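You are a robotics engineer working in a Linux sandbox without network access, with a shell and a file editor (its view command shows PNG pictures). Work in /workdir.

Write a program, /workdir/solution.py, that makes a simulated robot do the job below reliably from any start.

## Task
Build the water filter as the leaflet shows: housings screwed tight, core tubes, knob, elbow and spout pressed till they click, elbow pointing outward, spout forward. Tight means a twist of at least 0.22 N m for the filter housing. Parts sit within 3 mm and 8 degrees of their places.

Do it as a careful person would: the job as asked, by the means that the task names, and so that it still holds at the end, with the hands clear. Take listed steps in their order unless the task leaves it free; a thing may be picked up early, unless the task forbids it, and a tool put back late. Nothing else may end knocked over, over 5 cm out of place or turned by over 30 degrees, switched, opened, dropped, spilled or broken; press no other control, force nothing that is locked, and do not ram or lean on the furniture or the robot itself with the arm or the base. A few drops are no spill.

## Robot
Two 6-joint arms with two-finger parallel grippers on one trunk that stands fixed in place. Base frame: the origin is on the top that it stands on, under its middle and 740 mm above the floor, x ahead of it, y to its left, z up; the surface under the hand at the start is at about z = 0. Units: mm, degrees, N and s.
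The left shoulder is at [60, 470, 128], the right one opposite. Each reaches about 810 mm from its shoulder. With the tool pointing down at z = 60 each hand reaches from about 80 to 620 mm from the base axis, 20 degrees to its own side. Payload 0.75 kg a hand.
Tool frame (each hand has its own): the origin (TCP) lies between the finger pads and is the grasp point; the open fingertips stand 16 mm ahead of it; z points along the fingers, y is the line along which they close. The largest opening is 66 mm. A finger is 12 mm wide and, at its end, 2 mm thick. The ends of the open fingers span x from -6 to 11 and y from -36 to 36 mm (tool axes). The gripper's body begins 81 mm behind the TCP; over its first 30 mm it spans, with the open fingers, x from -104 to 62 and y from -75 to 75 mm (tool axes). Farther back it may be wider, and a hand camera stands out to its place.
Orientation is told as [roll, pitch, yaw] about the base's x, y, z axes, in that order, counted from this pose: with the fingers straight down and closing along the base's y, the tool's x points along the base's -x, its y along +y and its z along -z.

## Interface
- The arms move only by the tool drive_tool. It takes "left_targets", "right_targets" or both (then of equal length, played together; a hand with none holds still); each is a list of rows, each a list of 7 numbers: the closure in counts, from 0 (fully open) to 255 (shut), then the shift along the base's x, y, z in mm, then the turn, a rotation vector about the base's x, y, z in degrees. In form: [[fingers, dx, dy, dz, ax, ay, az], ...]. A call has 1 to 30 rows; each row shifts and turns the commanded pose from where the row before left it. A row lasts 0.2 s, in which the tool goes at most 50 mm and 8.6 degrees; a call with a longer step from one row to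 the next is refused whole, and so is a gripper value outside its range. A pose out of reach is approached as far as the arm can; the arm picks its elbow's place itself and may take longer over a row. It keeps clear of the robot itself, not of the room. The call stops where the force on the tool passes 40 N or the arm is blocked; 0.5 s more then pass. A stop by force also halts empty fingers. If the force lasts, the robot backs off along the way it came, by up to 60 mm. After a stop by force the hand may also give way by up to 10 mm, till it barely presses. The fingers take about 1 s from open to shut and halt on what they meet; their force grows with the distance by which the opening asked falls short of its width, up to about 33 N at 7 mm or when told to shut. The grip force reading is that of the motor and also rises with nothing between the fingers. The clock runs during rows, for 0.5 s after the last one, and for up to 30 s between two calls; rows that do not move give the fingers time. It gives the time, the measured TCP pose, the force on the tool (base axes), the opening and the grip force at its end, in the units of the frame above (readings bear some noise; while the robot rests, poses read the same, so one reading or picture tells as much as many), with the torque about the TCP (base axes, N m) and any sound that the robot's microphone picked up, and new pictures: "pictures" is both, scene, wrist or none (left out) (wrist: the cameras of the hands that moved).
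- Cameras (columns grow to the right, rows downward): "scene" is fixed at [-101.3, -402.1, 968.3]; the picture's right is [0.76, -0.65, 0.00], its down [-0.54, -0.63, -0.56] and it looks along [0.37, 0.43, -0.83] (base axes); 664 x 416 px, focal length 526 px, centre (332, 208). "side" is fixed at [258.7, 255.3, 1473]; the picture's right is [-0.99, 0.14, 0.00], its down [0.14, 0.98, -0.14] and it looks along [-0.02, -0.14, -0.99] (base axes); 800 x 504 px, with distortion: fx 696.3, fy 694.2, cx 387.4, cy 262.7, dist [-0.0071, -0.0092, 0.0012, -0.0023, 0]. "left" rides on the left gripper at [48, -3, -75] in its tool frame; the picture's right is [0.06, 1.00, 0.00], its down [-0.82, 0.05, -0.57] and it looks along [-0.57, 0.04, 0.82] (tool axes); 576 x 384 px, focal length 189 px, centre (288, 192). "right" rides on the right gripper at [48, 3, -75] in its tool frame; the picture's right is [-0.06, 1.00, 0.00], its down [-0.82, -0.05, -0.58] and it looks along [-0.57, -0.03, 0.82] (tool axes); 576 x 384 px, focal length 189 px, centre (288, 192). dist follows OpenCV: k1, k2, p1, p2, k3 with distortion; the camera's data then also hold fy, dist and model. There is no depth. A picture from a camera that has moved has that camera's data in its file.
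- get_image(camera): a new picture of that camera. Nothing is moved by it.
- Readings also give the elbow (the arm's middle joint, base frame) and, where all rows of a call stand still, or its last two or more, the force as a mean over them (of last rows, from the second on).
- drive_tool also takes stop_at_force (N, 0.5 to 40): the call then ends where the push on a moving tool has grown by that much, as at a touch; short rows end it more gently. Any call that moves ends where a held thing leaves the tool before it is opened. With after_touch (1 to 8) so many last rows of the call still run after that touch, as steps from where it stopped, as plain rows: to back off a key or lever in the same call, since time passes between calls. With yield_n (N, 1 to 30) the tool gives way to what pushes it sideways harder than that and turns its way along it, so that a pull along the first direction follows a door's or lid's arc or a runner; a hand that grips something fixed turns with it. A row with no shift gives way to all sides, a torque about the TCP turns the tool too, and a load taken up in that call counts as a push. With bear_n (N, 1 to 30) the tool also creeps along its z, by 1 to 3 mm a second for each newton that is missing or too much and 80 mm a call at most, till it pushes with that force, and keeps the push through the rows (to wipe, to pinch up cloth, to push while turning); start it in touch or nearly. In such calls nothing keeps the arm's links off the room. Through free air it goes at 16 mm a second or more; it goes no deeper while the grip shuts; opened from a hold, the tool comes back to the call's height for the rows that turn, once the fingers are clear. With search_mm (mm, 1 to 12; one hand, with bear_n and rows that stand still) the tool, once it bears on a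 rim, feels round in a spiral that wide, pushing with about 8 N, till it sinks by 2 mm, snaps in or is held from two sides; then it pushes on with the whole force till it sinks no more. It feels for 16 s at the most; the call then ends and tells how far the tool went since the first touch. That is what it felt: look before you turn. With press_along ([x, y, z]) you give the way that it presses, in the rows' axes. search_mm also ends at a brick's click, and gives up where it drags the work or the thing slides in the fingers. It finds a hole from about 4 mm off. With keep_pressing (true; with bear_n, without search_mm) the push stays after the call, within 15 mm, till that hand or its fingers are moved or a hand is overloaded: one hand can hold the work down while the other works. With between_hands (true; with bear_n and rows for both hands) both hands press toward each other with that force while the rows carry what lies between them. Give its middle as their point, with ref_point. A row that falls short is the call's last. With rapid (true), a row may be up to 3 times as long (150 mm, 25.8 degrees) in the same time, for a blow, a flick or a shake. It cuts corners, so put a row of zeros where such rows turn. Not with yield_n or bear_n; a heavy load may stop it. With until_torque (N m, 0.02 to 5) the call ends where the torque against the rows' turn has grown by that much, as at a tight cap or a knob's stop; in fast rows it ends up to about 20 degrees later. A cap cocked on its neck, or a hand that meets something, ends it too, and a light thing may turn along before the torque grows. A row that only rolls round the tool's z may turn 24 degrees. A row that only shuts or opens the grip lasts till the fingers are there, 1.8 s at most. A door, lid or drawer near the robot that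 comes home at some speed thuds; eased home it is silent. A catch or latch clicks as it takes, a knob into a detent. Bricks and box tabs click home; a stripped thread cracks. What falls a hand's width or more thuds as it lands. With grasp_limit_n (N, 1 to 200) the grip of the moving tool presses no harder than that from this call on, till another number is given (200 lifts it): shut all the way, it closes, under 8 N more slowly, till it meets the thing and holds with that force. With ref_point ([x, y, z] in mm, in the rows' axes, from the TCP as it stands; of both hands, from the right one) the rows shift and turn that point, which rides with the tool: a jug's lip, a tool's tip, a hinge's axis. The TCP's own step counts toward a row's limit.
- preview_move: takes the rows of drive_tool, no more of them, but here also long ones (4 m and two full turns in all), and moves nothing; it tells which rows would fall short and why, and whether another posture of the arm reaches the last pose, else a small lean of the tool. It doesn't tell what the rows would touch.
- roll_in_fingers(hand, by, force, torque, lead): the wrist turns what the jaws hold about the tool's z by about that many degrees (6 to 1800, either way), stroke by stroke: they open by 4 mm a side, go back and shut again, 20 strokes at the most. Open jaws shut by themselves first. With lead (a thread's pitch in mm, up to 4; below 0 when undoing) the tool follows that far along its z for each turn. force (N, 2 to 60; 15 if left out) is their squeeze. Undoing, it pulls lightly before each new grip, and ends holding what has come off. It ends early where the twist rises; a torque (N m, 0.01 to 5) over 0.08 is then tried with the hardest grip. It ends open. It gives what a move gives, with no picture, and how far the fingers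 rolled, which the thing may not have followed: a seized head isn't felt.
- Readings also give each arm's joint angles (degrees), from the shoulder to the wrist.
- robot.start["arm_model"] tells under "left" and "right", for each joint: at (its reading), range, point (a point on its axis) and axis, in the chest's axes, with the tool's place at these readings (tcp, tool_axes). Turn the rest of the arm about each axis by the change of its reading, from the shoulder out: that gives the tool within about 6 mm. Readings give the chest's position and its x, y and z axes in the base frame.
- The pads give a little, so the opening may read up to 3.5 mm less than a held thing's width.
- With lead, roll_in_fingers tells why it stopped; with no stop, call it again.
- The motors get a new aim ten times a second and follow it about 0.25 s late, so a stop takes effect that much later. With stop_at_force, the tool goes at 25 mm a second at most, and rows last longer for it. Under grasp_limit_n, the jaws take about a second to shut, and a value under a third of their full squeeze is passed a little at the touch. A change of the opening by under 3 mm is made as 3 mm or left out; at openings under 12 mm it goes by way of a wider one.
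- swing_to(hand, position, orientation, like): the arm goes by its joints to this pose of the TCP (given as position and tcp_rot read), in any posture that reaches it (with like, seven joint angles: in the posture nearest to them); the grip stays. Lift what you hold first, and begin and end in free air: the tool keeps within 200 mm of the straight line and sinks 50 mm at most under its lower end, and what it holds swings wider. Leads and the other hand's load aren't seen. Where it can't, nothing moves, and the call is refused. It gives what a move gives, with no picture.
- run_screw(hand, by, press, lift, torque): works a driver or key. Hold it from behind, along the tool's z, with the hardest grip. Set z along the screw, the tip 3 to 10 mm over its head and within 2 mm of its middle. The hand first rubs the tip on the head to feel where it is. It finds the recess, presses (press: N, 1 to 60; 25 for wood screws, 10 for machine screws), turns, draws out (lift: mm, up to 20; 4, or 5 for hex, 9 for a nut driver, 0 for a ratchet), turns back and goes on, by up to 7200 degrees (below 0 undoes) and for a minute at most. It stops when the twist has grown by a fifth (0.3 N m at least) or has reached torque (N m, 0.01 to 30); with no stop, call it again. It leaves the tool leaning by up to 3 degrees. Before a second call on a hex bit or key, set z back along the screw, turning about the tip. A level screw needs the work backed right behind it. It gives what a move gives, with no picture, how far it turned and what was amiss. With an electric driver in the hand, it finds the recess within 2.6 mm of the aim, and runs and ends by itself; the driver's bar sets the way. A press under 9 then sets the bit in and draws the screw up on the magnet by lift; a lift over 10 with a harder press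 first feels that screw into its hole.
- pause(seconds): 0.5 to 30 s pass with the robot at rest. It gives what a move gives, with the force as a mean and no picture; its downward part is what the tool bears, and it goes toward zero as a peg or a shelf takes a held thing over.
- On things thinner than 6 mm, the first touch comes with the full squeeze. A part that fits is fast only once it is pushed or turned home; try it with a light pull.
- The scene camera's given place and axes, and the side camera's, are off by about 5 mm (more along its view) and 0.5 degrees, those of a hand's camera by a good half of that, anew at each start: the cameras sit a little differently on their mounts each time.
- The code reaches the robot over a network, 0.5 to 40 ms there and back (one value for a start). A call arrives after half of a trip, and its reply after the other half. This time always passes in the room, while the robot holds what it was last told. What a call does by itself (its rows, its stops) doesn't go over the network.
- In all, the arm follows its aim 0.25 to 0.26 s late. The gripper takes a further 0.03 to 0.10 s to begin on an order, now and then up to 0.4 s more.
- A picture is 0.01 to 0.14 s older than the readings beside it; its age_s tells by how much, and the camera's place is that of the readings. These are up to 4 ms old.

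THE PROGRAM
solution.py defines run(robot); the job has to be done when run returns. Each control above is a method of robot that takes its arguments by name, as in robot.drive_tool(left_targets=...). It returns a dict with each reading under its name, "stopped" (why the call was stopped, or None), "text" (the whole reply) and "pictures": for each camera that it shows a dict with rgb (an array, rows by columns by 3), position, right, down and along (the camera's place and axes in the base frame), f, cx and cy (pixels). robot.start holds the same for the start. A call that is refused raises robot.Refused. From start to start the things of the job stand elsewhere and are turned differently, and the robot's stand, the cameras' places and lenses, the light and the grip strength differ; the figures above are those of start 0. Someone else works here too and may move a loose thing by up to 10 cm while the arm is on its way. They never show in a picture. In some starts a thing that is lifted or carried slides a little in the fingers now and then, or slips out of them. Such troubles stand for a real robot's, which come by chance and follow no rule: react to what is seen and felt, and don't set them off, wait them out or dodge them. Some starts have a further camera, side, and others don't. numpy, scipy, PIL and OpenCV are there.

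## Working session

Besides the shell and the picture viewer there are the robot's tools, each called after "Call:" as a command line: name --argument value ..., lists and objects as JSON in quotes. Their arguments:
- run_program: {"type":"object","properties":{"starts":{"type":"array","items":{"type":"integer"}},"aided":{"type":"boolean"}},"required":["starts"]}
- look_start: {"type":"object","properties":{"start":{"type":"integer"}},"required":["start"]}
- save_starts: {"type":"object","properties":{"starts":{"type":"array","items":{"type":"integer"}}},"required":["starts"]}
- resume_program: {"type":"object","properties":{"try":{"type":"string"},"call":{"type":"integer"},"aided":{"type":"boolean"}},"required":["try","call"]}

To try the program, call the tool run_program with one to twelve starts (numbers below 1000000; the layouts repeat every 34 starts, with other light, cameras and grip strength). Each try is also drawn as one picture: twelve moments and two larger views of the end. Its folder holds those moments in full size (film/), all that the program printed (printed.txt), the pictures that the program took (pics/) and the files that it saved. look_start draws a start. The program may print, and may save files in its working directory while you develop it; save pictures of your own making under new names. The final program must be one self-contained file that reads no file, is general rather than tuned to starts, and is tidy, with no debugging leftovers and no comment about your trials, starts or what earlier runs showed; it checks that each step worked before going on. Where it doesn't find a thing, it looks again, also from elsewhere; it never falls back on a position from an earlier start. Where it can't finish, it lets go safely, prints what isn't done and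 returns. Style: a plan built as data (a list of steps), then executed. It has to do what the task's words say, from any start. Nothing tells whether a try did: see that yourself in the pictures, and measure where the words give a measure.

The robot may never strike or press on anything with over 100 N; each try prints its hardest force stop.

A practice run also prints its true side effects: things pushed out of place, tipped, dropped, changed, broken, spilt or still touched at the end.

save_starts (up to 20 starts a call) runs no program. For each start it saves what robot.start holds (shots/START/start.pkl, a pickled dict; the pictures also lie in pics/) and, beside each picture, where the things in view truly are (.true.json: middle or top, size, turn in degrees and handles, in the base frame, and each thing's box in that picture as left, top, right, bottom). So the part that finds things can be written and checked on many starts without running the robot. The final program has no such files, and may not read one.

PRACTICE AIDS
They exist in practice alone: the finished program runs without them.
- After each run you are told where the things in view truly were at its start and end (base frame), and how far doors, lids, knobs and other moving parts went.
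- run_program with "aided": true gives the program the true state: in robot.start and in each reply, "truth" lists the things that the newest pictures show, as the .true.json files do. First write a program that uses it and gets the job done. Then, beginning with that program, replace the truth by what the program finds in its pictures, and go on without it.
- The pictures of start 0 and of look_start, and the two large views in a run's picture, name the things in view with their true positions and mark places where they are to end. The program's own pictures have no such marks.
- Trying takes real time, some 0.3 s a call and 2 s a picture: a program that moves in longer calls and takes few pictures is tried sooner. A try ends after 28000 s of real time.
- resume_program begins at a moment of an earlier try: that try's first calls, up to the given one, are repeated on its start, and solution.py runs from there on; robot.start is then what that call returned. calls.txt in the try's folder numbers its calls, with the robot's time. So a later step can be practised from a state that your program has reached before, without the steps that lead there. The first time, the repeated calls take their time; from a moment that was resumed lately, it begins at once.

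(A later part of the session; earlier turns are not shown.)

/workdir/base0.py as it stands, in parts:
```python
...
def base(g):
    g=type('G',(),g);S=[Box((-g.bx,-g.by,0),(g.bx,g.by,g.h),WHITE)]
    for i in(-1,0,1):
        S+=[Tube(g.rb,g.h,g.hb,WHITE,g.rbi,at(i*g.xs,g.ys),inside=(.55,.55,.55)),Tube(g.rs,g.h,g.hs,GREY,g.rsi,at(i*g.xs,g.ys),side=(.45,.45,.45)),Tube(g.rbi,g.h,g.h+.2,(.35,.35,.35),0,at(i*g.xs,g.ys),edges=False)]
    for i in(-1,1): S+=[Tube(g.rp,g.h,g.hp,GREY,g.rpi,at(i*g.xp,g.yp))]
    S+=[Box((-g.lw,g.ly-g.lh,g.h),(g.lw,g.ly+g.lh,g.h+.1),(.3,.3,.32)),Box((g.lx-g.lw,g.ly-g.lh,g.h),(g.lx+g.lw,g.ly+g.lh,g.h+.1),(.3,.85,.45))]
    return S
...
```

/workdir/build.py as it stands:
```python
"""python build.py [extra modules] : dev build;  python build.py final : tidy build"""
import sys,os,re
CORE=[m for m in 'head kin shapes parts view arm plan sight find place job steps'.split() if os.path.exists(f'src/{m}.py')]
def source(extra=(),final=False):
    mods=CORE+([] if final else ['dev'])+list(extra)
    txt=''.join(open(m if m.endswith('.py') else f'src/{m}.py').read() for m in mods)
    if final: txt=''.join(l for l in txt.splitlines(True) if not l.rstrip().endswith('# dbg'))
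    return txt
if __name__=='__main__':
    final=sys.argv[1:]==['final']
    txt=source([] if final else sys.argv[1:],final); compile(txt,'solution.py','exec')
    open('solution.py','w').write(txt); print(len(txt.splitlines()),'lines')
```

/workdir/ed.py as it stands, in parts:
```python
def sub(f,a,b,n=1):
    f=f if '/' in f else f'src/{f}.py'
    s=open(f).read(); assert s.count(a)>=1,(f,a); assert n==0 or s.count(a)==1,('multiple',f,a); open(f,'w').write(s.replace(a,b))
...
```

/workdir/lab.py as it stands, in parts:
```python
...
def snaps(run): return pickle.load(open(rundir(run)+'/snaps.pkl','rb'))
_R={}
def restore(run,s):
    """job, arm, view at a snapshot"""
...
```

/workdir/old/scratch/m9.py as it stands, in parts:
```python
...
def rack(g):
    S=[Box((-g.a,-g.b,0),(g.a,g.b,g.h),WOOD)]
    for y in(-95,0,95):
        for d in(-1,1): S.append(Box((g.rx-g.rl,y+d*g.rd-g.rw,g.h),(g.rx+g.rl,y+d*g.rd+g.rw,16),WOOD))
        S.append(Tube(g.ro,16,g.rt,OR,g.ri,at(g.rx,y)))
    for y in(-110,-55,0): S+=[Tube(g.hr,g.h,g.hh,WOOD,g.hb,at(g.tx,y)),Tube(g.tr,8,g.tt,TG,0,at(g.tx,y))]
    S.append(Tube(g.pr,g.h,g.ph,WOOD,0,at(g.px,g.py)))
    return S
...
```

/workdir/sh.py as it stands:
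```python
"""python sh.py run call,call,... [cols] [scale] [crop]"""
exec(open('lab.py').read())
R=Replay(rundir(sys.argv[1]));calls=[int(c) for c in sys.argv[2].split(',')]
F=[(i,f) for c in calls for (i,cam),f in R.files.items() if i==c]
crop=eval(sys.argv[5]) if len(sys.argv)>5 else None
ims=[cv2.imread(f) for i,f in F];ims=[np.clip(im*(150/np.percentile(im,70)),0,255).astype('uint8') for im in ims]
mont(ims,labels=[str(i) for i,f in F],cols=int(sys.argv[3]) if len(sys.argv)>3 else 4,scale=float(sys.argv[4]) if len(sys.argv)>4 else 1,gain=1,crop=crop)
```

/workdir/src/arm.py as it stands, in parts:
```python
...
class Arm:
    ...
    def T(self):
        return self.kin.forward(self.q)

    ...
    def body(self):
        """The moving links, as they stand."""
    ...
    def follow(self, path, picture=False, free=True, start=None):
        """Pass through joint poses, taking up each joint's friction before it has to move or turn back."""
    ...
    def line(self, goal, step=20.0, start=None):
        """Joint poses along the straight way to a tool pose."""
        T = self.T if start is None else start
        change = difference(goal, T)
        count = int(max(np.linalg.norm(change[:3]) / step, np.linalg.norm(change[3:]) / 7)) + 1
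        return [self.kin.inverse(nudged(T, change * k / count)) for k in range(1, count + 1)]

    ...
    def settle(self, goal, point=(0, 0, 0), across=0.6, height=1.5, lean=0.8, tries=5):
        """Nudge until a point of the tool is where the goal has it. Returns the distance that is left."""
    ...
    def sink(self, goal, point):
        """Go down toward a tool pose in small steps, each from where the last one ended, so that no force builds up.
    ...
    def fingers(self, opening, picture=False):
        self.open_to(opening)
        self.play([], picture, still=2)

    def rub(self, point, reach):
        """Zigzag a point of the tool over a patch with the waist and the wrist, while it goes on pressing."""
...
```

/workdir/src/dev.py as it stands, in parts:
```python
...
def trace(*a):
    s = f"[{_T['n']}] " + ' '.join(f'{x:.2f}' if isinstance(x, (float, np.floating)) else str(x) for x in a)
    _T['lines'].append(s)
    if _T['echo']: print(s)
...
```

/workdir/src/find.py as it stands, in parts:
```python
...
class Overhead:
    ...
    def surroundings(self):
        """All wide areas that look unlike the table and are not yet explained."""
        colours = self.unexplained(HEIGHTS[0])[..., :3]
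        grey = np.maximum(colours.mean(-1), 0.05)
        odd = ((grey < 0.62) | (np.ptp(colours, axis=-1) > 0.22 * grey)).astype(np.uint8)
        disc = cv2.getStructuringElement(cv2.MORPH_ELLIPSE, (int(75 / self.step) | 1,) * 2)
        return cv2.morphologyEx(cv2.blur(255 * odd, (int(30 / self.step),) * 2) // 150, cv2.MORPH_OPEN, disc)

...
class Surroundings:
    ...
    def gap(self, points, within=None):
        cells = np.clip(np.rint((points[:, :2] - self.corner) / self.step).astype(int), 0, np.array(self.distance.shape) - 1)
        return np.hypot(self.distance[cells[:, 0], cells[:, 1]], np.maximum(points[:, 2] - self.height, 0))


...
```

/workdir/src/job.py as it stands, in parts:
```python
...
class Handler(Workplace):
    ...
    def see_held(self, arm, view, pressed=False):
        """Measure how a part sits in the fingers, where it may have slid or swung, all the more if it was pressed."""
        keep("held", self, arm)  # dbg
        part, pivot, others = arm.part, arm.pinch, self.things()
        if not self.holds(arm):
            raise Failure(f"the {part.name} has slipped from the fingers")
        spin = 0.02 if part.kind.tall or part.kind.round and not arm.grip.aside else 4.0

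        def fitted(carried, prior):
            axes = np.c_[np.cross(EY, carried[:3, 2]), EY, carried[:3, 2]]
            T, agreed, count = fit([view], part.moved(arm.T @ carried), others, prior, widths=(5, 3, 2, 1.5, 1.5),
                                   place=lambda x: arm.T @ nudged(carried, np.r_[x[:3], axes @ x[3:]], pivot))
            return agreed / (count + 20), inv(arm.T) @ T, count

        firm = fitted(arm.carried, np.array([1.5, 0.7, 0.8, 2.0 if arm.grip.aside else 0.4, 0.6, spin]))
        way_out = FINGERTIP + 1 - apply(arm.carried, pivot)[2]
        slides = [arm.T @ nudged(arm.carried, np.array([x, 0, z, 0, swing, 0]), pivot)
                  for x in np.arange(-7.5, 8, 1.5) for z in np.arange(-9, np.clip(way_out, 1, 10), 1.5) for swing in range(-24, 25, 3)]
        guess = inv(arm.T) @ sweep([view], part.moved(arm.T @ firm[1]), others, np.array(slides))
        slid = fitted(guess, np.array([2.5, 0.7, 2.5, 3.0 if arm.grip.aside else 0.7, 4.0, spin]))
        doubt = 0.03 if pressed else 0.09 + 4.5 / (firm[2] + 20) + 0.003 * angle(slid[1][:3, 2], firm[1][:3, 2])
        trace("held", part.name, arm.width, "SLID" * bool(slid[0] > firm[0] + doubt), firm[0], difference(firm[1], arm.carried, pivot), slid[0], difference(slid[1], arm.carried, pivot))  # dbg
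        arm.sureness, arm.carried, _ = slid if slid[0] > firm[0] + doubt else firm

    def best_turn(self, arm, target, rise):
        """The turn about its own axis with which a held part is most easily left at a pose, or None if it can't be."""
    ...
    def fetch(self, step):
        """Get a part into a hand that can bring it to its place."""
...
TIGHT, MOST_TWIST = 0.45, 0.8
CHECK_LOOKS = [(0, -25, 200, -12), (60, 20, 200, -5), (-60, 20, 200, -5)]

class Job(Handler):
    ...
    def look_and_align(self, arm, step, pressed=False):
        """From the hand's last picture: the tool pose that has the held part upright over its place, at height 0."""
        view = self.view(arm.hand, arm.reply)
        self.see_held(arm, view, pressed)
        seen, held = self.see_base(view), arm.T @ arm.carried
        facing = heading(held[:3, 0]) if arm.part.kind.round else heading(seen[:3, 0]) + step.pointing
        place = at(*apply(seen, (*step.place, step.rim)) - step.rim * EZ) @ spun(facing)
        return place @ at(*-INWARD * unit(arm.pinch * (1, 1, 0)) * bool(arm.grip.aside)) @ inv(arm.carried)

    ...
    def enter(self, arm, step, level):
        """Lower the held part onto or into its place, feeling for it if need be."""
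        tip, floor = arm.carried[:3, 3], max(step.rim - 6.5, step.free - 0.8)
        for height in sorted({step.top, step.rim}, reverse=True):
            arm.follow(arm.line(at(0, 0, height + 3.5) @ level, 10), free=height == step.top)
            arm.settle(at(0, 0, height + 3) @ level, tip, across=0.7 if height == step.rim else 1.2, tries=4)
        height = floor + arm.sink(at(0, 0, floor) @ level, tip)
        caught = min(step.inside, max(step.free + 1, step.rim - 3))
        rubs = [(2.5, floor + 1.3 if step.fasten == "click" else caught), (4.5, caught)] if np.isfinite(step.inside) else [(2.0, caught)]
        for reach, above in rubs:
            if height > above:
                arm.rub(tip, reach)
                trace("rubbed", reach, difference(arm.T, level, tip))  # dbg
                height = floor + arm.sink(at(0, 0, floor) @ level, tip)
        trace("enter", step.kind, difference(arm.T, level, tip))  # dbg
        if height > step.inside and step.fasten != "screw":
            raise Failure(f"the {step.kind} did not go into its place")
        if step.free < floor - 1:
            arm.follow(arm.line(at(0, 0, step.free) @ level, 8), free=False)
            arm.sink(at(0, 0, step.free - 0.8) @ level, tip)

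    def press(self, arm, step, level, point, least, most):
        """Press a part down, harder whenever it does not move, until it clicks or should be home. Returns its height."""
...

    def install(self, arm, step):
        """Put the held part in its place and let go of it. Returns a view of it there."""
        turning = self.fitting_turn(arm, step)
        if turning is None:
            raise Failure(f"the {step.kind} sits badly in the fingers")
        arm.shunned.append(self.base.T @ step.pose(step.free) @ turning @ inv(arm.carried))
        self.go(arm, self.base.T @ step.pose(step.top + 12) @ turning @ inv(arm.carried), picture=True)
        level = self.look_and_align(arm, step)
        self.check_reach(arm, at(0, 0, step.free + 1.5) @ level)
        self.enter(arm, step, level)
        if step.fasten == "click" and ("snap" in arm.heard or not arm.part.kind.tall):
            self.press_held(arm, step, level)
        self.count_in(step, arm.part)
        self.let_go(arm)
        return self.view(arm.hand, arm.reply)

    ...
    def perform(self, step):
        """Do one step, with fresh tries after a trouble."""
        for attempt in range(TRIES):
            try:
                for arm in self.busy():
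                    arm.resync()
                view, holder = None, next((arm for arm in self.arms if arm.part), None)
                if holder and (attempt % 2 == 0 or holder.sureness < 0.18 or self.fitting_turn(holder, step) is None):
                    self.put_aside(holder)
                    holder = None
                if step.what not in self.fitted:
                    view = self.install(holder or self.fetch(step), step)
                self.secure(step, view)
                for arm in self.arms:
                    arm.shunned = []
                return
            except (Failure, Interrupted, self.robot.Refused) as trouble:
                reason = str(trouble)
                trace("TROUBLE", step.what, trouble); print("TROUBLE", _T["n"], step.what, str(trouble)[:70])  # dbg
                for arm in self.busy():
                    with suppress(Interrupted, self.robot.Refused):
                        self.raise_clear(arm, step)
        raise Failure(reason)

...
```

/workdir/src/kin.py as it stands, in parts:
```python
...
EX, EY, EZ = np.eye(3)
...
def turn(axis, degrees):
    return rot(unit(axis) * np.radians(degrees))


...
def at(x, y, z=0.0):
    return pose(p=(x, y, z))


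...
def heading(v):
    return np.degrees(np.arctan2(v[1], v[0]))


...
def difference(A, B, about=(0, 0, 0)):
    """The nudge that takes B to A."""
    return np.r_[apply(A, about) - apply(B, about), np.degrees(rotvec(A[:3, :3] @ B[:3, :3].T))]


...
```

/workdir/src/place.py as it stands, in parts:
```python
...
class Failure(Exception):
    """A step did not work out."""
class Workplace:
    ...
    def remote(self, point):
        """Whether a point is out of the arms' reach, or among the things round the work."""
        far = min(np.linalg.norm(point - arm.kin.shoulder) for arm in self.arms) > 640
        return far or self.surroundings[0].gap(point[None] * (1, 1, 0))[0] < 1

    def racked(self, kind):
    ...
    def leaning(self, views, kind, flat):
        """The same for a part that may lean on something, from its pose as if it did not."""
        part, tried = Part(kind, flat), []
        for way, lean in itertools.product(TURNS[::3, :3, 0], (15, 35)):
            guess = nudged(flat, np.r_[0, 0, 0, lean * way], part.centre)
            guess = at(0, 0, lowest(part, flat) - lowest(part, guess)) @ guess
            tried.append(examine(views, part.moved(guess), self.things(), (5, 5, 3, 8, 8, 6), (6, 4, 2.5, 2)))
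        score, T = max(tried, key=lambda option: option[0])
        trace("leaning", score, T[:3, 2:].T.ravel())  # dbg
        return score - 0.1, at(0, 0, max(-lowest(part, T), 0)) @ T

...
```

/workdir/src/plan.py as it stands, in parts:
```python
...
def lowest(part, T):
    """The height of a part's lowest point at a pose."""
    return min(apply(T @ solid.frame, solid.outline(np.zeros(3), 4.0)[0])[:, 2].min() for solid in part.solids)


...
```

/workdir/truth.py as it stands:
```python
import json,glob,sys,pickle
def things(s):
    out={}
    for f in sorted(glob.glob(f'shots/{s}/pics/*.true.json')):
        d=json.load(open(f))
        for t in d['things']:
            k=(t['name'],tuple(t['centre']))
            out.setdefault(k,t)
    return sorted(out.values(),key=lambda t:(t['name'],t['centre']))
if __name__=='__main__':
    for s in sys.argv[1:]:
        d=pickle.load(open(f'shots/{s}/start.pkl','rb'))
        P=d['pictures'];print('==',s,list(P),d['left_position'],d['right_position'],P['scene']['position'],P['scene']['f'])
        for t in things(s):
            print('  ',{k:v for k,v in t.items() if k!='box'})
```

```bash
cd /workdir && awk -F'[][]' '$2>=199 && $2<=260' runs/028_start70/trace.txt | sed -E 's/  +/ /g; s/\[ /[/g' | cut -c1-230 | head -70; cat src/plan.py
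```

```text
[199] base 598 651 [1.1 0.56 1.49 -0.04 -0.56 0.01]
[199] FITTED mineral core tube 0.20 [0.39 -0.08 11.83 -0.49 -1.24 -0.07] [0.11 0.19 0.2 0.13]
[201] leaning 0.59 [-0.16 -0.97 0.19 534.27 173.08 2.2 ]
[201] discover tube [(0.66, 532, 121, 4)] [0.66 0.49 0.12 0.1 0. 0. ]
[201] TROUBLE mineral core tube the tube is not in its place
[204] resync right [0.92 2.47 0.9 ] [0.03 0.66 -0.42 0.18 0.52 -0.22] [0.12 0.05 -1.2 -0.04 0.5 0.32]
[204] TROUBLE mineral core tube there is no way to bring the tube to its place
[207] resync right [0.36 0.1 -0.39] [0.03 0.66 -0.42 0.18 0.52 -0.22] [0.12 0.05 -1.2 -0.04 0.5 0.32]
[207] route 41 10 239 0
[210] leaning 0.48 [-1. 0. -0.01 502.55 201.46 5.26]
[210] leaning 0.40 [0.09 -0.96 -0.28 523.66 179.54 31.44]
[210] discover tube [] [0.48 0.38 0.32 0.3 0.22 0.2 0.17 0.13]
[211] leaning 0.33 [-1. -0.01 0.01 496.91 202.3 3.78]
[211] leaning 0.55 [-0.07 -0.98 -0.19 384.03 -16.31 27.44]
[211] discover tube [] [0.45 0.32 0.27 0.23 0.19 0.16 0.15 0.14]
[212] leaning 0.45 [-0. -1. -0. 532.27 203.93 5.06]
[212] leaning 0.35 [-1. -0.02 -0.08 506.94 206.82 7.94]
[212] discover tube [] [0.41 0.37 0.35 0.34 0.28 0.25 0.17 0.15]
[213] leaning 0.42 [-0.01 -1. 0.03 532.29 198.31 4.21]
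[213] leaning 0.35 [-1. -0.02 -0.08 506.94 206.82 7.94]
[213] discover tube [(0.44, 532, 147, 5)] [0.44 0.37 0.32 0.3 0.28 0.25 0.21 0.12]
[213] TROUBLE mineral core tube there is no way to bring the tube to its place
[216] resync left [0. 0.09 1.01] [0.13 -0.18 0.04 0.06 0.06 -0.09] [-0.05 -0.22 0.25 -0.06 -0.06 0.04]
[218] leaning 0.33 [-1. -0.02 0.02 509.28 203.91 2.09]
[218] leaning 0.47 [-0.05 -0.99 0.11 528.18 150.97 19.1 ]
[218] discover tube [] [0.47 0.37 0.28 0.23 0.18 0.14 0.13 0.1 ]
[219] leaning 0.29 [-0.96 -0.11 -0.27 501.63 213.04 31.35]
[219] leaning 0.46 [-0.11 -0.94 -0.33 387.89 30.44 38.83]
[219] discover tube [] [0.36 0.31 0.23 0.22 0.21 0.19 0.13 0.12]
[220] leaning 0.45 [0.01 -1. 0.05 380.66 51.66 1.14]
[220] leaning 0.31 [-0.99 -0.07 -0.15 507.97 208.17 18.99]
[220] discover tube [] [0.4 0.38 0.35 0.32 0.21 0.21 0.21 0.16]
[221] leaning 0.49 [0.04 1. 0.06 379.66 82.27 -1.6 ]
[221] leaning 0.32 [0.99 0.06 0.15 401.72 201.37 2.01]
[221] discover tube [(0.44, 384, 139, 4)] [0.44 0.39 0.31 0.27 0.26 0.22 0.21 0.21]
[221] TROUBLE mineral core tube there is no way to bring the tube to its place
[224] resync left [0.09 -0.21 1.01] [0.09 -0.1 0.01 0.04 0.04 0.01] [-0.05 -0.23 0.18 -0.12 0.13 0.02]
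[226] leaning 0.56 [-1. -0.01 0.01 513.84 209.66 4.53]
[226] leaning 0.48 [-0.3 -0.91 -0.3 224.88 286.17 31.89]
[226] discover tube [] [0.46 0.38 0.33 0.27 0.19 0.13 0.12 0.11]
[228] leaning 0.43 [-0.99 0.09 -0.09 522.4 199.59 19.1 ]
[228] leaning 0.53 [1. 0. 0.01 246.52 202.58 1.15]
[228] discover tube [] [0.49 0.48 0.43 0.33 0.33 0.28 0.27 0.21]
[229] leaning 0.61 [-0. -1. -0.01 532.82 173.61 4.36]
[229] leaning 0.46 [1. 0. -0.03 389.2 203.63 7.28]
[229] discover tube [(0.51, 533, 120, 5)] [0.51 0.47 0.39 0.36 0.26 0.25 0.25 0.23]
[229] TROUBLE mineral core tube there is no way to bring the tube to its place
[232] resync left [-0.1 0.1 0.81] [0.1 -0.05 0.42 0. -0.13 0.18] [-0.09 -0.27 0.37 -0.2 -0.22 0.03]
[234] leaning 0.48 [1. -0. 0. 400.27 201.77 4.7 ]
[234] leaning 0.52 [-0.19 -0.77 -0.61 391.59 77.1 67.9 ]
[234] discover tube [] [0.45 0.42 0.38 0.34 0.33 0.2 0.19 0.18]
[235] leaning 0.34 [-1. -0.01 0.01 509.37 203.2 2.8 ]
[235] leaning 0.37 [1. -0.02 -0.02 274.82 180.27 8.57]
[235] discover tube [] [0.3 0.29 0.28 0.27 0.24 0.2 0.18 0.16]
[236] leaning 0.42 [-1. 0.03 -0.03 505.51 205.68 7.41]
[236] leaning 0.67 [0.01 1. 0. 377.59 71.07 -2.45]
[236] discover tube [(0.57, 378, 125, 5)] [0.57 0.39 0.36 0.32 0.32 0.29 0.24 0.2 ]
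[236] TROUBLE mineral core tube there is no way to bring the tube to its place
[238] NOT DONE mineral core tube there is no way to bring the tube to its place
[239] STEP sediment cartridge
[241] leaning 0.53 [-1. 0. -0.01 473.2 208.25 6.29]
[241] leaning 0.40 [-0.15 -0.98 -0.13 210.87 299.39 18.9 ]
[241] discover tube [] [0.43 0.37 0.35 0.32 0.3 0.25 0.24 0.24]
[243] leaning 0.51 [-0.04 1. 0.05 534.02 42.16 1.56]
[243] leaning 0.42 [1. -0.01 0.05 393.89 208.22 6.83]
[243] discover tube [] [0.54 0.53 0.53 0.41 0.41 0.37 0.34 0.33]
[244] leaning 0.41 [1. -0.01 -0.01 378.91 203.98 5.68]
[244] leaning 0.51 [-0.01 -1. -0.02 382.38 170.49 2.83]
[244] discover tube [] [0.41 0.39 0.39 0.36 0.33 0.31 0.31 0.26]
[245] leaning 0.34 [-0.01 -1. -0.01 536.88 218.8 6.07]


# ---------------------------------------------------------------- choosing grasps and ways

TURNS = np.array([spun(a) for a in range(0, 360, 15)])
FAR, MARGIN, FOREARM, LONGEST = 25.0, 20.0, 43.0, 599.0


def robot_fixtures(arms):
    """The parts of the robot that stand on the table: its mast and the arms' feet."""
    mast = [Tube(50, 0, 36, GREY), Tube(42, 36, 110, BLACK), rod((0, 0, 90), (-180, 0, 640), 26, BLACK)]
    feet = [Tube(108, 0, 16, BLACK), Tube(60, 16, 160, BLACK), Box((-200, -48, 0), (0, 48, 58), BLACK)]
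    return [Body("mast", mast, np.eye(4))] + [Body("foot", feet, at(*arm.kin.shoulder[:2])) for arm in arms]


def placed(poses, spheres):
    """The middles of a set of spheres, for each of many poses."""
    return spheres[:, :3] @ poses[:, :3, :3].transpose(0, 2, 1) + poses[:, None, :3, 3]


def clearances(bodies, poses, spheres, arm=None):
    """For each pose of a set of spheres, and of the forearm of an arm that has its tool there, the least distance
    (up to FAR) from the table and from each body. What is only vaguely known never counts as touched."""
    points, sizes = placed(poses, spheres), spheres[:, 3]
    if arm:
        elbow, wrist = arm.kin.elbow(arm.kin.inverse(poses)), poses[:, :3, 3] - poses[:, :3, 2] * arm.kin.hand
        points = np.hstack([points, elbow[:, None] + np.linspace(0, 0.9, 10)[:, None] * (wrist - elbow)[:, None]])
        sizes = np.r_[sizes, np.full(10, FOREARM)]
    flat, radii = points.reshape(-1, 3), np.tile(sizes, len(poses))
    least = [np.minimum((points[..., 2] - sizes).min(1), FAR)]
    for body in bodies:
        away = flat - body.middle
        near = np.flatnonzero(np.einsum("ij,ij->i", away, away) < (body.reach + radii + FAR) ** 2)
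        if len(near):
            gaps = np.full(len(flat), FAR)
            gaps[near] = np.minimum(body.gap(flat[near], FAR + radii[near]) - radii[near], FAR)
            least.append(np.maximum(gaps.reshape(len(poses), -1).min(1), -np.inf if isinstance(body, Body) else 1.0))
    return np.array(least).T


def shoulder_room(arm, poses):
    """About how far the hand is from the space round its shoulder that the robot keeps free."""
    return np.linalg.norm(poses[..., :3, 3] - 70 * poses[..., :3, 2] - np.r_[arm.kin.shoulder[:2], 60], axis=-1) - 180


def self_clearance(arm, poses, q):
    """How far the hand stays from its own arm and shoulder."""
    spheres = hand_spheres(FULL_OPENING)[-20:-3]
    points, elbow = placed(poses, spheres), arm.kin.elbow(q)
    wrist = poses[:, :3, 3] - poses[:, :3, 2] * arm.kin.hand
    least = np.maximum(shoulder_room(arm, poses), 0.4 * shoulder_room(arm, poses) + 15)
    for a, b in ((elbow, 0.2 * elbow + 0.8 * wrist), (arm.kin.shoulder + 0 * elbow, elbow)):
        along, to = (b - a)[:, None], points - a[:, None]
        share = np.clip(np.sum(to * along, -1) / np.sum(along * along, -1), 0, 1)
        least = np.minimum(least, (np.linalg.norm(to - share[..., None] * along, axis=-1) - spheres[:, 3] - 30).min(1))
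    return least


class Grasps:
    """All ways to hold a kind of part: tool poses in its frame, by class (grip and tilt) and by turn about its axis."""

    def __init__(self, kind, grips):
        self.classes = [(grip, tilt) for grip in grips for tilt in grip.tilts]
        self.tools = np.array([TURNS @ hand_pose((0, grip.aside, grip.height), 0, tilt) @ at(-PAD_X, 0, grip.depth - FINGERTIP)
                               for grip, tilt in self.classes])
        self.cost = np.full(self.tools.shape[:2], np.inf)
        for row, (grip, _) in enumerate(self.classes):
            itself = Body(kind.name, [*kind.solids, *kind.guards * (not grip.lying)], at(0, 0, 1000))
            self.cost[row, clearances([itself], itself.T @ self.tools[row], hand_spheres(grip.width + 2)).min(1) > 0.3] = grip.cost


def approach_opening(grip):
    return min(grip.width + 16, FULL_OPENING)


def release_opening(grip):
    return min(grip.width + 10, FULL_OPENING)


def pose_costs(arm, tools, opening, rise, bodies, slack=0.0, slope=0.0, presses=False):
    """What it costs an arm to stand at each tool pose and that much above it; infinite where it can't,
    even with its limits eased by slack (mm and degrees). The fingers have to close about level, or up to a slope.
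    An arm that presses should be well bent, as a stretched one reads forces that are not there."""
    raised = at(0, 0, rise) @ tools
    q, above = arm.kin.inverse(tools), arm.kin.inverse(raised)
    tilt = np.degrees(np.arccos(np.clip(-tools[:, 2, 2], -1, 1)))
    level = (tilt < 96 + slack) & (np.abs(tools[:, 2, 1]) < 0.13 + 0.03 * slack + slope)
    good = np.flatnonzero(arm.allows(q, slack) & arm.allows(above, 2 * slack) & level)
    cost = np.full(len(tools), np.inf)
    if len(good):
        q, above, tilt = q[good], above[good], tilt[good]
        gaps = clearances(bodies, tools[good], hand_spheres(opening), arm)
        own = np.minimum(self_clearance(arm, tools[good], q), self_clearance(arm, raised[good], above))
        price = (tilt / 35) ** 2 + np.sum(2 * np.clip(1 - gaps[:, 1:] / 10, 0, 1) ** 2, axis=1)
        price += (np.maximum(46 - above[:, 2], 0) / 10) ** 2 + (np.maximum(30 - q[:, 4], 0) / 12) ** 2
        price += (np.maximum(tools[good, 2, :3] @ arm.mount[:3, 2] + 0.55, 0) / 0.4) ** 2 + presses * np.clip(64 - q[:, 2], 0, 15) / 3
        price += (q[:, 3] / 70) ** 2 + 0.3 * (q[:, 5] / 120) ** 2 + 4 * np.clip(1 - own / 25, 0, 1) ** 2
        price += np.maximum(20 - shoulder_room(arm, tools[good]), 0) / 6
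        for T in arm.shunned:
            alike = np.einsum("nij,ij->n", tools[good, :3, :3], T[:3, :3]) > 2.85
            price += 4 * (alike & (np.linalg.norm(tools[good, :3, 3] - T[:3, 3], axis=1) < 25))
        cost[good] = np.where((gaps.min(1) > 0.8 - slack) & (own > 3 - slack), price, np.inf)
    return cost


def grasp_costs(arm, kind, T, opening, rise, bodies, presses=False):
    """The cost of each of a kind's grasps, with the part at T."""
    grasps, costs = kind.grasps, np.full(kind.grasps.cost.shape, np.inf)
    for grip in T[2, 2] < 0.6 and [grip for grip in kind.grips if grip.lying] or kind.grips:
        rows = [k for k, (other, _) in enumerate(grasps.classes) if other is grip]
        usable = np.isfinite(grasps.cost[rows])
        some = np.full(usable.shape, np.inf)
        slope = np.hypot(*T[:2, 2]) if T[2, 2] > 0.85 else 0.0
        some[usable] = pose_costs(arm, T @ grasps.tools[rows][usable], opening(grip), rise, bodies, 0, slope, presses)
        costs[rows] = some
    return costs


@dataclass
class Transfer:
    """A way to take a part, and where to put it down first if it can't go straight to its place."""
    cost: float
    arm: Arm
    part: Part
    grasp: tuple
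    stopover: np.ndarray


class Ways:
    """For each arm and grasp of a part: what it costs to take it, and to get it to its place from there on."""

    def __init__(self, arms, part, take, leave):
        self.arms, self.part, self.take = arms, part, take + part.kind.grasps.cost
        self.leave, self.over, self.stopovers = self.leaving(leave), np.zeros(leave.shape, int), [None]

    def leaving(self, costs):
        """A round part may be left with any turn."""
        return np.broadcast_to(costs.min(2, keepdims=True), costs.shape) if self.part.kind.round else costs

    def widen(self, stopovers):
        """Also allow for putting the part down at one of these poses and taking it anew."""
        known = self.leave + self.part.kind.grasps.cost
        for T, costs in stopovers:
            onward = self.leaving(costs) + (costs + known).min() + 2
            self.over[onward < self.leave] = len(self.stopovers)
            self.leave = np.minimum(self.leave, onward)
            self.stopovers.append(T)

    def bar(self, transfer):
        self.take[(self.arms.index(transfer.arm), *transfer.grasp)] = np.inf

    def best(self):
        total = self.take + self.leave
        index = np.unravel_index(total.argmin(), total.shape)
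        return Transfer(total[index], self.arms[index[0]], self.part, index[1:], self.stopovers[self.over[index]])


def part_spheres(part):
    """Spheres that cover a part, in its own frame."""
    spheres = []
    for solid in part.solids:
        size = min(solid.radius, 9.0)
        for z in np.linspace(solid.z0, solid.z1, int((solid.z1 - solid.z0) / 14) + 2):
            ring = TURNS[::3, :3, 0] * (solid.radius - 0.5 * size) + z * EZ if solid.radius > 9 else [z * EZ]
            spheres += [(*p, 0.7 * size) for p in apply(solid.frame, ring)]
    return np.array(spheres)


def lowest(part, T):
    """The height of a part's lowest point at a pose."""
    return min(apply(T @ solid.frame, solid.outline(np.zeros(3), 4.0)[0])[:, 2].min() for solid in part.solids)


def lifted(arm, q, level):
    """The joint pose with the tool raised to a level: drawn in if the arm is too short, and leant if the wrist can't bend so far."""
    T = arm.kin.forward(q)
    if T[2, 3] >= level:
        return q
    T[2, 3] = level
    wrist = apply(T, (0, 0, -arm.kin.hand)) - arm.kin.shoulder
    T[:2, 3] += min(np.sqrt(max(LONGEST ** 2 - wrist[2] ** 2, 0)) - np.hypot(*wrist[:2]), 0) * unit(wrist[:2])
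    return arm.within(arm.kin.inverse(T))


def between(arm, a, b, step=38.0):
    """Joint poses from a to b, at most a row apart."""
    shares = np.linspace(0, 1, 9)
    poses = [arm.kin.forward(a + (b - a) * s) for s in shares]
    steps = np.array([difference(B, A) for A, B in zip(poses, poses[1:])])
    count = int(8 * max(np.linalg.norm(steps[:, :3], axis=1).max() / step, np.linalg.norm(steps[:, 3:], axis=1).max() / 7.6)) + 1
    return [a + (b - a) * k / count for k in range(1, count + 1)]


def arch(arm, start, end, level, detour, steps):
    """Joint poses straight up from start to a level, across by way of a detour's poses, and straight down to end."""
    def climb(q, step):
        low = arm.kin.forward(q)[2, 3]
        return [q] + [lifted(arm, q, z) for z in np.linspace(low, level, int(np.ceil(max(level - low, 0) / step)) + 1)[1:]]

    up, down = climb(start, steps[0]), climb(end, steps[2])[::-1]
    corners = [up[-1], *detour, down[0]]
    return np.array(up + [q for a, b in zip(corners, corners[1:]) for q in between(arm, a, b, steps[1])] + down[1:])


def crowding(arm, path, bodies, spheres):
    """How much a way through joint poses lacks of its margin to things; near its ends less is asked."""
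    poses = np.array([arm.kin.forward(q) for q in path])
    gaps = np.c_[clearances(bodies, poses, spheres, arm), self_clearance(arm, poses, path)]
    away = np.linalg.norm(poses[:, None, :3, 3] - poses[[0, -1], :3, 3], axis=2)
    wanted = np.minimum((gaps[[0, -1]] + 0.25 * np.maximum(away[..., None] - 20, 0) - 2).min(1), MARGIN)
    return np.sum(np.maximum(wanted - gaps, 0) ** 2 * (1 + 9 * (gaps < 3)))


def route(arm, goal, bodies):
    """A way to a tool pose: up as far as is needed, across (by a detour, if need be), and down."""
    start, end = arm.q, arm.kin.inverse(goal)
    spheres = hand_spheres(max(arm.width, FULL_OPENING * (1 - arm.closure / 255)))
    if arm.part:
        held = part_spheres(arm.part)
        spheres = np.vstack([spheres, np.c_[apply(arm.carried, held[:, :3]), held[:, 3]]])
    if np.linalg.norm(goal[:2, 3] - arm.T[:2, 3]) > 120:
        bodies = bodies + [Body("loose things", [Box((-900, -900, 0), (900, 900, 60), GREY)], np.eye(4))]
    levels, chance, options = np.arange(min(arm.T[2, 3], goal[2, 3], 400), 420, 20), np.random.default_rng(0), []
    for attempt, level in enumerate([*levels, *chance.choice(levels, 60)]):
        detour, price = [], 0.05 * level
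        if attempt >= len(levels):
            halfway = (lifted(arm, start, level) + lifted(arm, end, level)) / 2
            detour = [arm.within(halfway + chance.normal((0, -10, 0, 0, 0, 0), (15, 12, 20, 25, 20, 30)))]
            price = 60 + 0.3 * arm.kin.forward(detour[0])[2, 3]
        options.append((crowding(arm, arch(arm, start, end, level, detour, (18, 18, 18)), bodies, spheres), price, level, detour))
        if min(option[0] for option in options) <= (300 if attempt + 1 >= len(levels) else 0):
            break
    lack, _, level, detour = min(options, key=lambda option: option[0] + option[1])
    if lack > 30 or detour: trace("route", round(lack), len(options), round(level), len(detour))  # dbg
    return list(arch(arm, start, end, level, detour, (30, 38, 25))[1:])


def backed_off(tool, part, clear):
    """A tool pose drawn back and up until its fingers are clear of a part by so much."""
    poses = np.array([at(*unit(EZ - tool[:3, 2]) * way) @ tool for way in range(6, 160, 2)])
    return poses[np.argmax(clearances([part], poses, hand_spheres(0)).min(1) >= clear)]
```

```bash
cd /workdir && cat src/shapes.py | sed -n 1,172p; cat res.py; cat > t89.py <<'E'
import glob,re,sys,numpy as np
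def nums(s): return [float(x) for x in re.findall(r'-?\d+\.?\d*',s)]
out=[]
for d in sorted(glob.glob('runs/02[0-8]_*')):
    try: L=open(d+'/trace.txt').read().split('\n')
    except: continue
    for i,l in enumerate(L):
        if '] enter tube' in l:
            s=[];
            for l2 in L[i+1:i+14]:
                if '] sink' in l2: s.append(nums(l2.split('sink')[1])[2])
                elif 'TOLD' in l2: continue
                else: break
            if s and s[-1]>1.5: print(d,l[:8],s,l2[:150])
            out.append(1)
print(len(out))
E
python t89.py
```

```text
# ---------------------------------------------------------------- solids and bodies

class Tube:
    """A cylinder along its frame's z, hollow if bore > 0. Colours are relative to the table's.
    Pictures are searched for its edges if it has edges, and for more than its outline if it has creases."""

    def __init__(self, radius, z0, z1, colour, bore=0.0, frame=np.eye(4), inside=None, side=None, edges=True, creases=True):
        self.radius, self.z0, self.z1, self.bore, self.frame = radius, z0, z1, bore, frame
        self.edges, self.creases = edges, creases
        self.colour = np.array(colour, float)
        self.side = self.colour if side is None else np.array(side, float)
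        self.inside = 0.3 * self.colour if inside is None else np.array(inside, float)
        self.centre = apply(frame, (0, 0, (z0 + z1) / 2))
        self.reach = np.hypot(radius, (z1 - z0) / 2)
        self.back = inv(frame)

    def cast(self, o, d):
        """Distance, colour and normal where each ray first meets the solid."""
        n = len(d)
        best, colour, normal = np.full(n, np.inf), np.zeros((n, 3)), np.zeros((n, 3))
        a = d[:, 0] ** 2 + d[:, 1] ** 2 + 1e-12
        b = o[0] * d[:, 0] + o[1] * d[:, 1]
        for r, way, tint in ((self.radius, -1, self.side), (self.bore, 1, self.inside)):
            if r > 0:
                root = b * b - a * (o[0] ** 2 + o[1] ** 2 - r * r)
                t = (-b + way * np.sqrt(np.maximum(root, 0))) / a
                z = o[2] + t * d[:, 2]
                hit = (root > 0) & (t > 0) & (z >= self.z0) & (z <= self.z1) & (t < best)
                best[hit], colour[hit] = t[hit], tint
                normal[hit, :2] = -way * (o[:2] + t[hit, None] * d[hit, :2]) / r
        if not self.z0 <= o[2] <= self.z1:
            z, up = (self.z1, 1) if o[2] > self.z1 else (self.z0, -1)
            t = (z - o[2]) / np.where(np.abs(d[:, 2]) < 1e-9, 1e-9, d[:, 2])
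            r = np.hypot(o[0] + t * d[:, 0], o[1] + t * d[:, 1])
            hit = (t > 0) & (r <= self.radius) & (r >= self.bore) & (t < best)
            best[hit], colour[hit], normal[hit] = t[hit], self.colour, (0, 0, up)
        return best, colour, normal

    def outline(self, eye, step):
        """Points on the solid's possible edges as seen from eye, with the edges' directions."""
        points, ways = [], []
        for r in (self.radius, self.bore):
            if r > 0:
                a = np.linspace(0, 2 * np.pi, int(np.clip(2 * np.pi * r / step, 10, 90)), endpoint=False)
                for z in (self.z0, self.z1):
                    points.append(np.c_[r * np.cos(a), r * np.sin(a), np.full(len(a), z)])
                    ways.append(np.c_[-np.sin(a), np.cos(a), 0 * a])
        far, count = np.hypot(eye[0], eye[1]), int(np.clip((self.z1 - self.z0) / step, 0, 50))
        if far > self.radius and count:
            z = self.z0 + (np.arange(count) + 0.5) / count * (self.z1 - self.z0)
            for way in (-1, 1):
                a = np.arctan2(eye[1], eye[0]) + way * np.arccos(self.radius / far)
                points.append(np.c_[np.full(count, self.radius * np.cos(a)), np.full(count, self.radius * np.sin(a)), z])
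                ways.append(np.tile(EZ, (count, 1)))
        return np.vstack(points), np.vstack(ways)

    def gap(self, p):
        """Distance of points from the solid; below zero inside. Only a thin ring counts as hollow."""
        r = np.hypot(p[:, 0], p[:, 1])
        across = np.maximum(r - self.radius, self.bore - r) if self.bore > 4 * (self.z1 - self.z0) else r - self.radius
        out = np.c_[across, np.maximum(self.z0 - p[:, 2], p[:, 2] - self.z1)]
        return np.linalg.norm(np.maximum(out, 0), axis=1) + np.minimum(out.max(1), 0)


class Box:
    """A block between two corners of its frame."""

    def __init__(self, low, high, colour, frame=np.eye(4), edges=True):
        self.low, self.high, self.colour = np.array(low, float), np.array(high, float), np.array(colour, float)
        self.frame, self.back, self.edges, self.creases = frame, inv(frame), edges, True
        self.centre = apply(frame, (self.low + self.high) / 2)
        self.reach = np.linalg.norm(self.high - self.low) / 2

    def cast(self, o, d):
        d = np.where(np.abs(d) < 1e-9, 1e-9, d)
        a, b = (self.low - o) / d, (self.high - o) / d
        near = np.minimum(a, b)
        t, face = near.max(1), near.argmax(1)
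        t = np.where((t > 0) & (t <= np.maximum(a, b).min(1)), t, np.inf)
        return t, np.tile(self.colour, (len(d), 1)), -np.eye(3)[face] * np.sign(d)

    def outline(self, eye, step):
        points, ways = [], []
        for axis in range(3):
            count = int(min((self.high[axis] - self.low[axis]) / step, 60))
            for first in (self.low, self.high):
                for second in (self.low, self.high):
                    p = np.tile(first, (count, 1))
                    p[:, axis - 1] = second[axis - 1]
                    p[:, axis] = np.linspace(self.low[axis], self.high[axis], 2 * count + 1)[1::2]
                    points.append(p)
                    ways.append(np.tile(np.eye(3)[axis], (count, 1)))
        return np.vstack(points), np.vstack(ways)

    def gap(self, p):
        out = np.maximum(self.low - p, p - self.high)
        return np.linalg.norm(np.maximum(out, 0), axis=1) + np.minimum(out.max(1), 0)


def rod(a, b, radius, colour):
    """A solid cylinder from a to b, whose ends are joined to something."""
    z = unit(np.subtract(b, a))
    x = unit(np.cross(EY if abs(z[1]) < 0.9 else EX, z))
    return Tube(radius, 0, np.linalg.norm(np.subtract(b, a)), colour, frame=pose(np.c_[x, np.cross(z, x), z], a), creases=False)


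class Body:
    """A rigid thing made of solids, with its pose T in the robot's base frame."""

    def __init__(self, name, solids, T=None):
        self.name, self.solids, self.T = name, solids, T
        ends = np.array([s.centre + way * s.reach for s in solids for way in (-1, 1)])
        self.centre = (ends.min(0) + ends.max(0)) / 2
        self.reach = max(np.linalg.norm(s.centre - self.centre) + s.reach for s in solids)

    @property
    def middle(self):
        return apply(self.T, self.centre)

    def moved(self, T):
        other = copy.copy(self)
        other.T = T
        return other

    def outline(self, eye, step):
        """Edge points and directions in the body's frame, and the solid that each belongs to."""
        eye = apply(inv(self.T), eye)
        points, ways, owner = [], [], []
        for index, solid in enumerate(self.solids):
            if solid.edges:
                near = apply(solid.back, eye)
                p, w = solid.outline(near, step * max(np.linalg.norm(eye - solid.centre), 40))
                points.append(apply(solid.frame, p))
                ways.append(w @ solid.frame[:3, :3].T)
                owner.append(np.full(len(p), index))
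        return np.vstack(points), np.vstack(ways), np.concatenate(owner)

    def gap(self, points, within=1e4):
        """Distance of points from the body; it is exact only where it is less than within."""
        local, least = apply(inv(self.T), points), np.full(len(points), 1e4)
        for solid in self.solids:
            away = local - solid.centre
            near = np.flatnonzero(np.einsum("ij,ij->i", away, away) < (solid.reach + within) ** 2)
            if len(near):
                least[near] = np.minimum(least[near], solid.gap(apply(solid.back, local[near])))
        return least


def cast(bodies, eye, rays):
    """Distance, shaded colour and index of the body that each ray meets first; -1 is the table."""
    depth = np.where(rays[:, 2] < -1e-3, eye[2] / np.maximum(-rays[:, 2], 1e-3), 1e5)
    colour, who = np.ones((len(rays), 3)), np.full(len(rays), -1)

    def grazing(centre, reach, among):
        to = centre - eye
        along = rays[among] @ to
        return among[(to @ to - along ** 2 < reach ** 2) & (along > -reach)]

    for index, body in enumerate(bodies):
        near = grazing(body.middle, body.reach, np.arange(len(rays)))
        for solid in body.solids if len(near) else ():
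            some = grazing(apply(body.T, solid.centre), solid.reach, near)
            if len(some):
                F = body.T @ solid.frame
                t, tint, normal = solid.cast((eye - F[:3, 3]) @ F[:3, :3], rays[some] @ F[:3, :3])
                hit = np.isfinite(t) & ((t < depth[some]) | (who[some] < 0))
                some = some[hit]
                depth[some], who[some] = t[hit], index
                colour[some] = tint[hit] * (0.64 + 0.36 * np.clip(normal[hit] @ F[2, :3], -0.4, 1))[:, None]
    return depth, colour, who
"""res.py run call test.py : builds solution.py for resume_program, with the job's state of that moment; test.py defines test(job)"""
import sys,pickle,base64,zlib,subprocess,glob
run,call,body=sys.argv[1],int(sys.argv[2]),sys.argv[3]
d=glob.glob(f'runs/{run}')[0];L=pickle.load(open(d+'/log.pkl','rb'));S=pickle.load(open(d+'/snaps.pkl','rb'))
s=[x for x in S if x['n']<=call][-1]
blob=base64.b64encode(zlib.compress(pickle.dumps((L[0][2],s),2))).decode()
open('v/res_main.py','w').write(f'''

{open(body).read()}

def main(robot):
    import base64, zlib
    start, s = pickle.loads(zlib.decompress(base64.b64decode("{blob}")))
    now, robot.start = robot.start, start
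    j = Job(robot)
    j.white = s['white']; j.base.T, j.rack.T, j.leaflet.T = s['base'], s['rack'], s['leaflet']
    j.parts = [Part(KINDS[n], T) for n, T, _ in s['parts']]
    for p, (_, _, seat) in zip(j.parts, s['parts']):
        p.seat = seat
        for st in PLAN:
            if seat is not None and st.kind == p.name and np.allclose(seat, st.pose(st.seat)): j.fitted[st.what] = p; j.fast.add(st.what)
    for a, o, m in zip(j.arms, s['offset'], s['mount']):
        a.offset, a.mount, a.reply = o, m, now
        a.aim = a.kin.forward(a.q - a.offset + a.lag(a.q, 0)); a.open_to(a.width); a.resync()
    o = Overhead(j.fixed_views(), step=5); o.explain(j.things() + j.fixtures)
    j.surroundings = [Surroundings(o), *behind_leaflet(j.leaflet.T)]
    test(j)
''')
subprocess.run(['python','build.py','v/res_main.py'])
runs/021_start6 [137] en [6.93, 6.92] [141] pressed 6 [-2.38 -2.   36.2   0.04  0.04  0.3 ] [1.8, -3.7, 16.4] 
runs/025_start24 [141] en [2.07, 2.04, 2.14] [146] pressed 6 [-0.52  1.15 31.78  0.11 -0.03 -0.32] [0.5, -3.5, 13.5] 
runs/028_start68 [154] en [8.11, 8.19] [158] pressed 6 [ 1.17  1.   36.92  0.2  -0.25  0.43] [-1.1, 5.2, 14.5] 
runs/028_start70 [117] en [10.26, 10.25, 10.17] [122] pressed 6 [ 1.34  0.21 40.39 -0.28 -0.25  0.07] [-1.8, 4.9, 12.8] 
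148
```

```bash
cd /workdir && cat ed.py && rm -rf old/src_028 && cp -r src old/src_028 && python - <<'E'
from ed import *
sub('job','''        """Measure how a part sits in the fingers, where it may have slid or swung, all the more if it was pressed."""''',
'''        """Measure how a part sits in the fingers, where it may have slid or swung, all the more if it was pressed.
        Returns whether it has."""''')
sub('job','''        arm.sureness, arm.carried, _ = slid if slid[0] > firm[0] + doubt else firm
''','''        arm.sureness, arm.carried, _ = slid if slid[0] > firm[0] + doubt else firm
        return slid[0] > firm[0] + doubt
''')
sub('job','''        """From the hand's last picture: the tool pose that has the held part upright over its place, at height 0."""
        view = self.view(arm.hand, arm.reply)
        self.see_held(arm, view, pressed)
''','''        """From the hand's last picture: the tool pose that has the held part upright over its place, at height 0.
        A tube's tip blends with the socket behind it, so only a plain slide of a tube counts."""
        view, known = self.view(arm.hand, arm.reply), arm.carried
        if not self.see_held(arm, view, pressed) and step.kind == "tube" and not pressed and not arm.grip.lying:
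            arm.carried = known
''')
sub('job','''        """Lower the held part onto or into its place, feeling for it if need be."""
        tip, floor = arm.carried[:3, 3], max(step.rim - 6.5, step.free - 0.8)
''','''        """Lower the held part onto or into its place, feeling for it if need be: by rubbing, or by dabbing round it
        with a tube, which easily swings in the fingers. Returns the tool pose for height 0 with which it went in."""
        tip, floor, middle = arm.carried[:3, 3], max(step.rim - 6.5, step.free - 0.8), level
''')
sub('job','''        for reach, above in rubs:
            if height > above:
                arm.rub(tip, reach)
                trace("rubbed", reach, difference(arm.T, level, tip))  # dbg
                height = floor + arm.sink(at(0, 0, floor) @ level, tip)
''','''        rubs, dabs = (rubs[:not arm.grip.lying], DABS) if step.kind == "tube" else (rubs, ())
        for reach, above in rubs:
            if height > above:
                arm.rub(tip, reach)
                trace("rubbed", reach, difference(arm.T, level, tip))  # dbg
                height = floor + arm.sink(at(0, 0, floor) @ level, tip)
        for reach, bearing in dabs:
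            if height > caught:
                level = at(*reach * turn(EZ, heading(middle[:3, 1]) + bearing) @ EX) @ middle
                arm.follow(arm.line(at(0, 0, step.rim + 3.5) @ level, 10), free=False)
                arm.settle(at(0, 0, step.rim + 3) @ level, tip, across=0.7, tries=3)
                height = floor + arm.sink(at(0, 0, floor) @ level, tip)
                trace("dabbed", reach, bearing, difference(arm.T, middle, tip))  # dbg
''')
sub('job','''            arm.sink(at(0, 0, step.free - 0.8) @ level, tip)

''','''            if arm.sink(at(0, 0, step.free - 0.8) @ level, tip) > 4 and step.kind == "tube":
                raise Failure("the tube is stuck short of its seat")
        return level

''')
sub('job','''        self.enter(arm, step, level)
''','''        level = self.enter(arm, step, level)
''')
sub('job','''    def install(self, arm, step):
        """Put the held part in its place and let go of it. Returns a view of it there."""''','''    def install(self, arm, step, again):
        """Put the held part in its place and let go of it. Returns a view of it there."""''')
sub('job','''        level = self.look_and_align(arm, step)
        self.check_reach''','''        level = self.look_and_align(arm, step, pressed=again and step.kind == "tube")
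        self.check_reach''')
sub('job','''self.install(holder or self.fetch(step), step)''','''self.install(holder or self.fetch(step), step, again=holder is not None)''')
sub('job','''CHECK_LOOKS = [''','''DABS = [(1.6, bearing) for bearing in (90, -90, 0, 180)] + [(2.8, bearing) for bearing in (90, -90, 30, 210, 150, -30)]
CHECK_LOOKS = [''')
sub('place','''        """Whether a point is out of the arms' reach, or among the things round the work."""
        far = min(np.linalg.norm(point - arm.kin.shoulder) for arm in self.arms) > 640
        return far or self.surroundings[0].gap(point[None] * (1, 1, 0))[0] < 1
''','''        """Whether a point is out of the arms' reach, among the things round the work, or hard by an edge of the furniture."""
        far = min(np.linalg.norm(point - arm.kin.shoulder) for arm in self.arms) > 640
        low = np.array([(point[0], point[1], 5.0)])
        hemmed = self.level(point) == 0 and min(body.gap(low)[0] for body in (self.base, self.rack, self.leaflet)) < 16
        return far or hemmed or self.surroundings[0].gap(low)[0] < 1
''')
sub('place','''        return score - 0.1, at(0, 0, max(-lowest(part, T), 0)) @ T''','''        return score - 0.1, at(0, 0, max(-lowest(part, T), 0)) @ T''')
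E
cat > t90.py <<'E'
exec(open('lab.py').read())
s=[x for x in snaps('028_start70') if x['n']<=213][-1]
j,arm,v=restore('028_start70',s)
for p in [(532,121),(532,147),(384,139),(378,125),(455,203),(472,-111)]:
    print(p,[round(b.gap(np.array([(*p,5.)]))[0],1) for b in (j.base,j.rack,j.leaflet)])
print(j.leaflet.T[:3,3],j.rack.T[:3,3],j.base.T[:3,3])
m=[]
for d in sorted(glob.glob('runs/02[568]_*')):
    s=snaps(d[5:])[0];j,arm,v=restore(d[5:],s);_R.pop(d[5:])
    for p in j.parts:
        if j.level(p.middle)==0: m.append((round(min(b.gap(np.array([(*p.middle[:2],5.)]))[0] for b in (j.base,j.rack,j.leaflet)),1),p.name,d[5:]))
print(sorted(m)[:12])
E
python t90.py; python sh.py 028_start70 200,201,210,213,221,236 3 1
```

```text
def sub(f,a,b,n=1):
    f=f if '/' in f else f'src/{f}.py'
    s=open(f).read(); assert s.count(a)>=1,(f,a); assert n==0 or s.count(a)==1,('multiple',f,a); open(f,'w').write(s.replace(a,b))
def cut(f,a,b,new):
    """replace from the start of a up to (not including) b"""
    f=f if '/' in f else f'src/{f}.py'
    s=open(f).read(); assert s.count(a)==1,(f,a,s.count(a)); i=s.index(a); k=len(s) if b is None else s.index(b,i+len(a)); open(f,'w').write(s[:i]+new+s[k:])
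(532, 121) [np.float64(160.5), np.float64(88.3), np.float64(4.8)]
(532, 147) [np.float64(160.5), np.float64(63.0), np.float64(4.9)]
(384, 139) [np.float64(12.5), np.float64(69.7), np.float64(152.7)]
(378, 125) [np.float64(6.5), np.float64(83.8), np.float64(158.7)]
(455, 203) [np.float64(88.7), np.float64(5.1), np.float64(82.1)]
(472, -111) [np.float64(101.0), np.float64(318.9), np.float64(63.4)]
[535.99  13.03   1.52] [375.46 289.13   0.83] [309.82   9.47   0.  ]
[(np.float64(22.2), 'housing', '028_start79'), (np.float64(28.9), 'disc', '028_start70'), (np.float64(30.1), 'valve', '026_start37'), (np.float64(30.2), 'valve', '028_start69'), (np.float64(30.4), 'valve', '026_start39'), (np.float64(30.6), 'valve', '026_start35'), (np.float64(32.8), 'strainer', '025_start20'), (np.float64(32.8), 'valve', '025_start22'), (np.float64(32.8), 'valve', '028_start101'), (np.float64(34.0), 'valve', '026_start67'), (np.float64(34.1), 'strainer', '025_start29'), (np.float64(36.8), 'strainer', '026_start31')]
```

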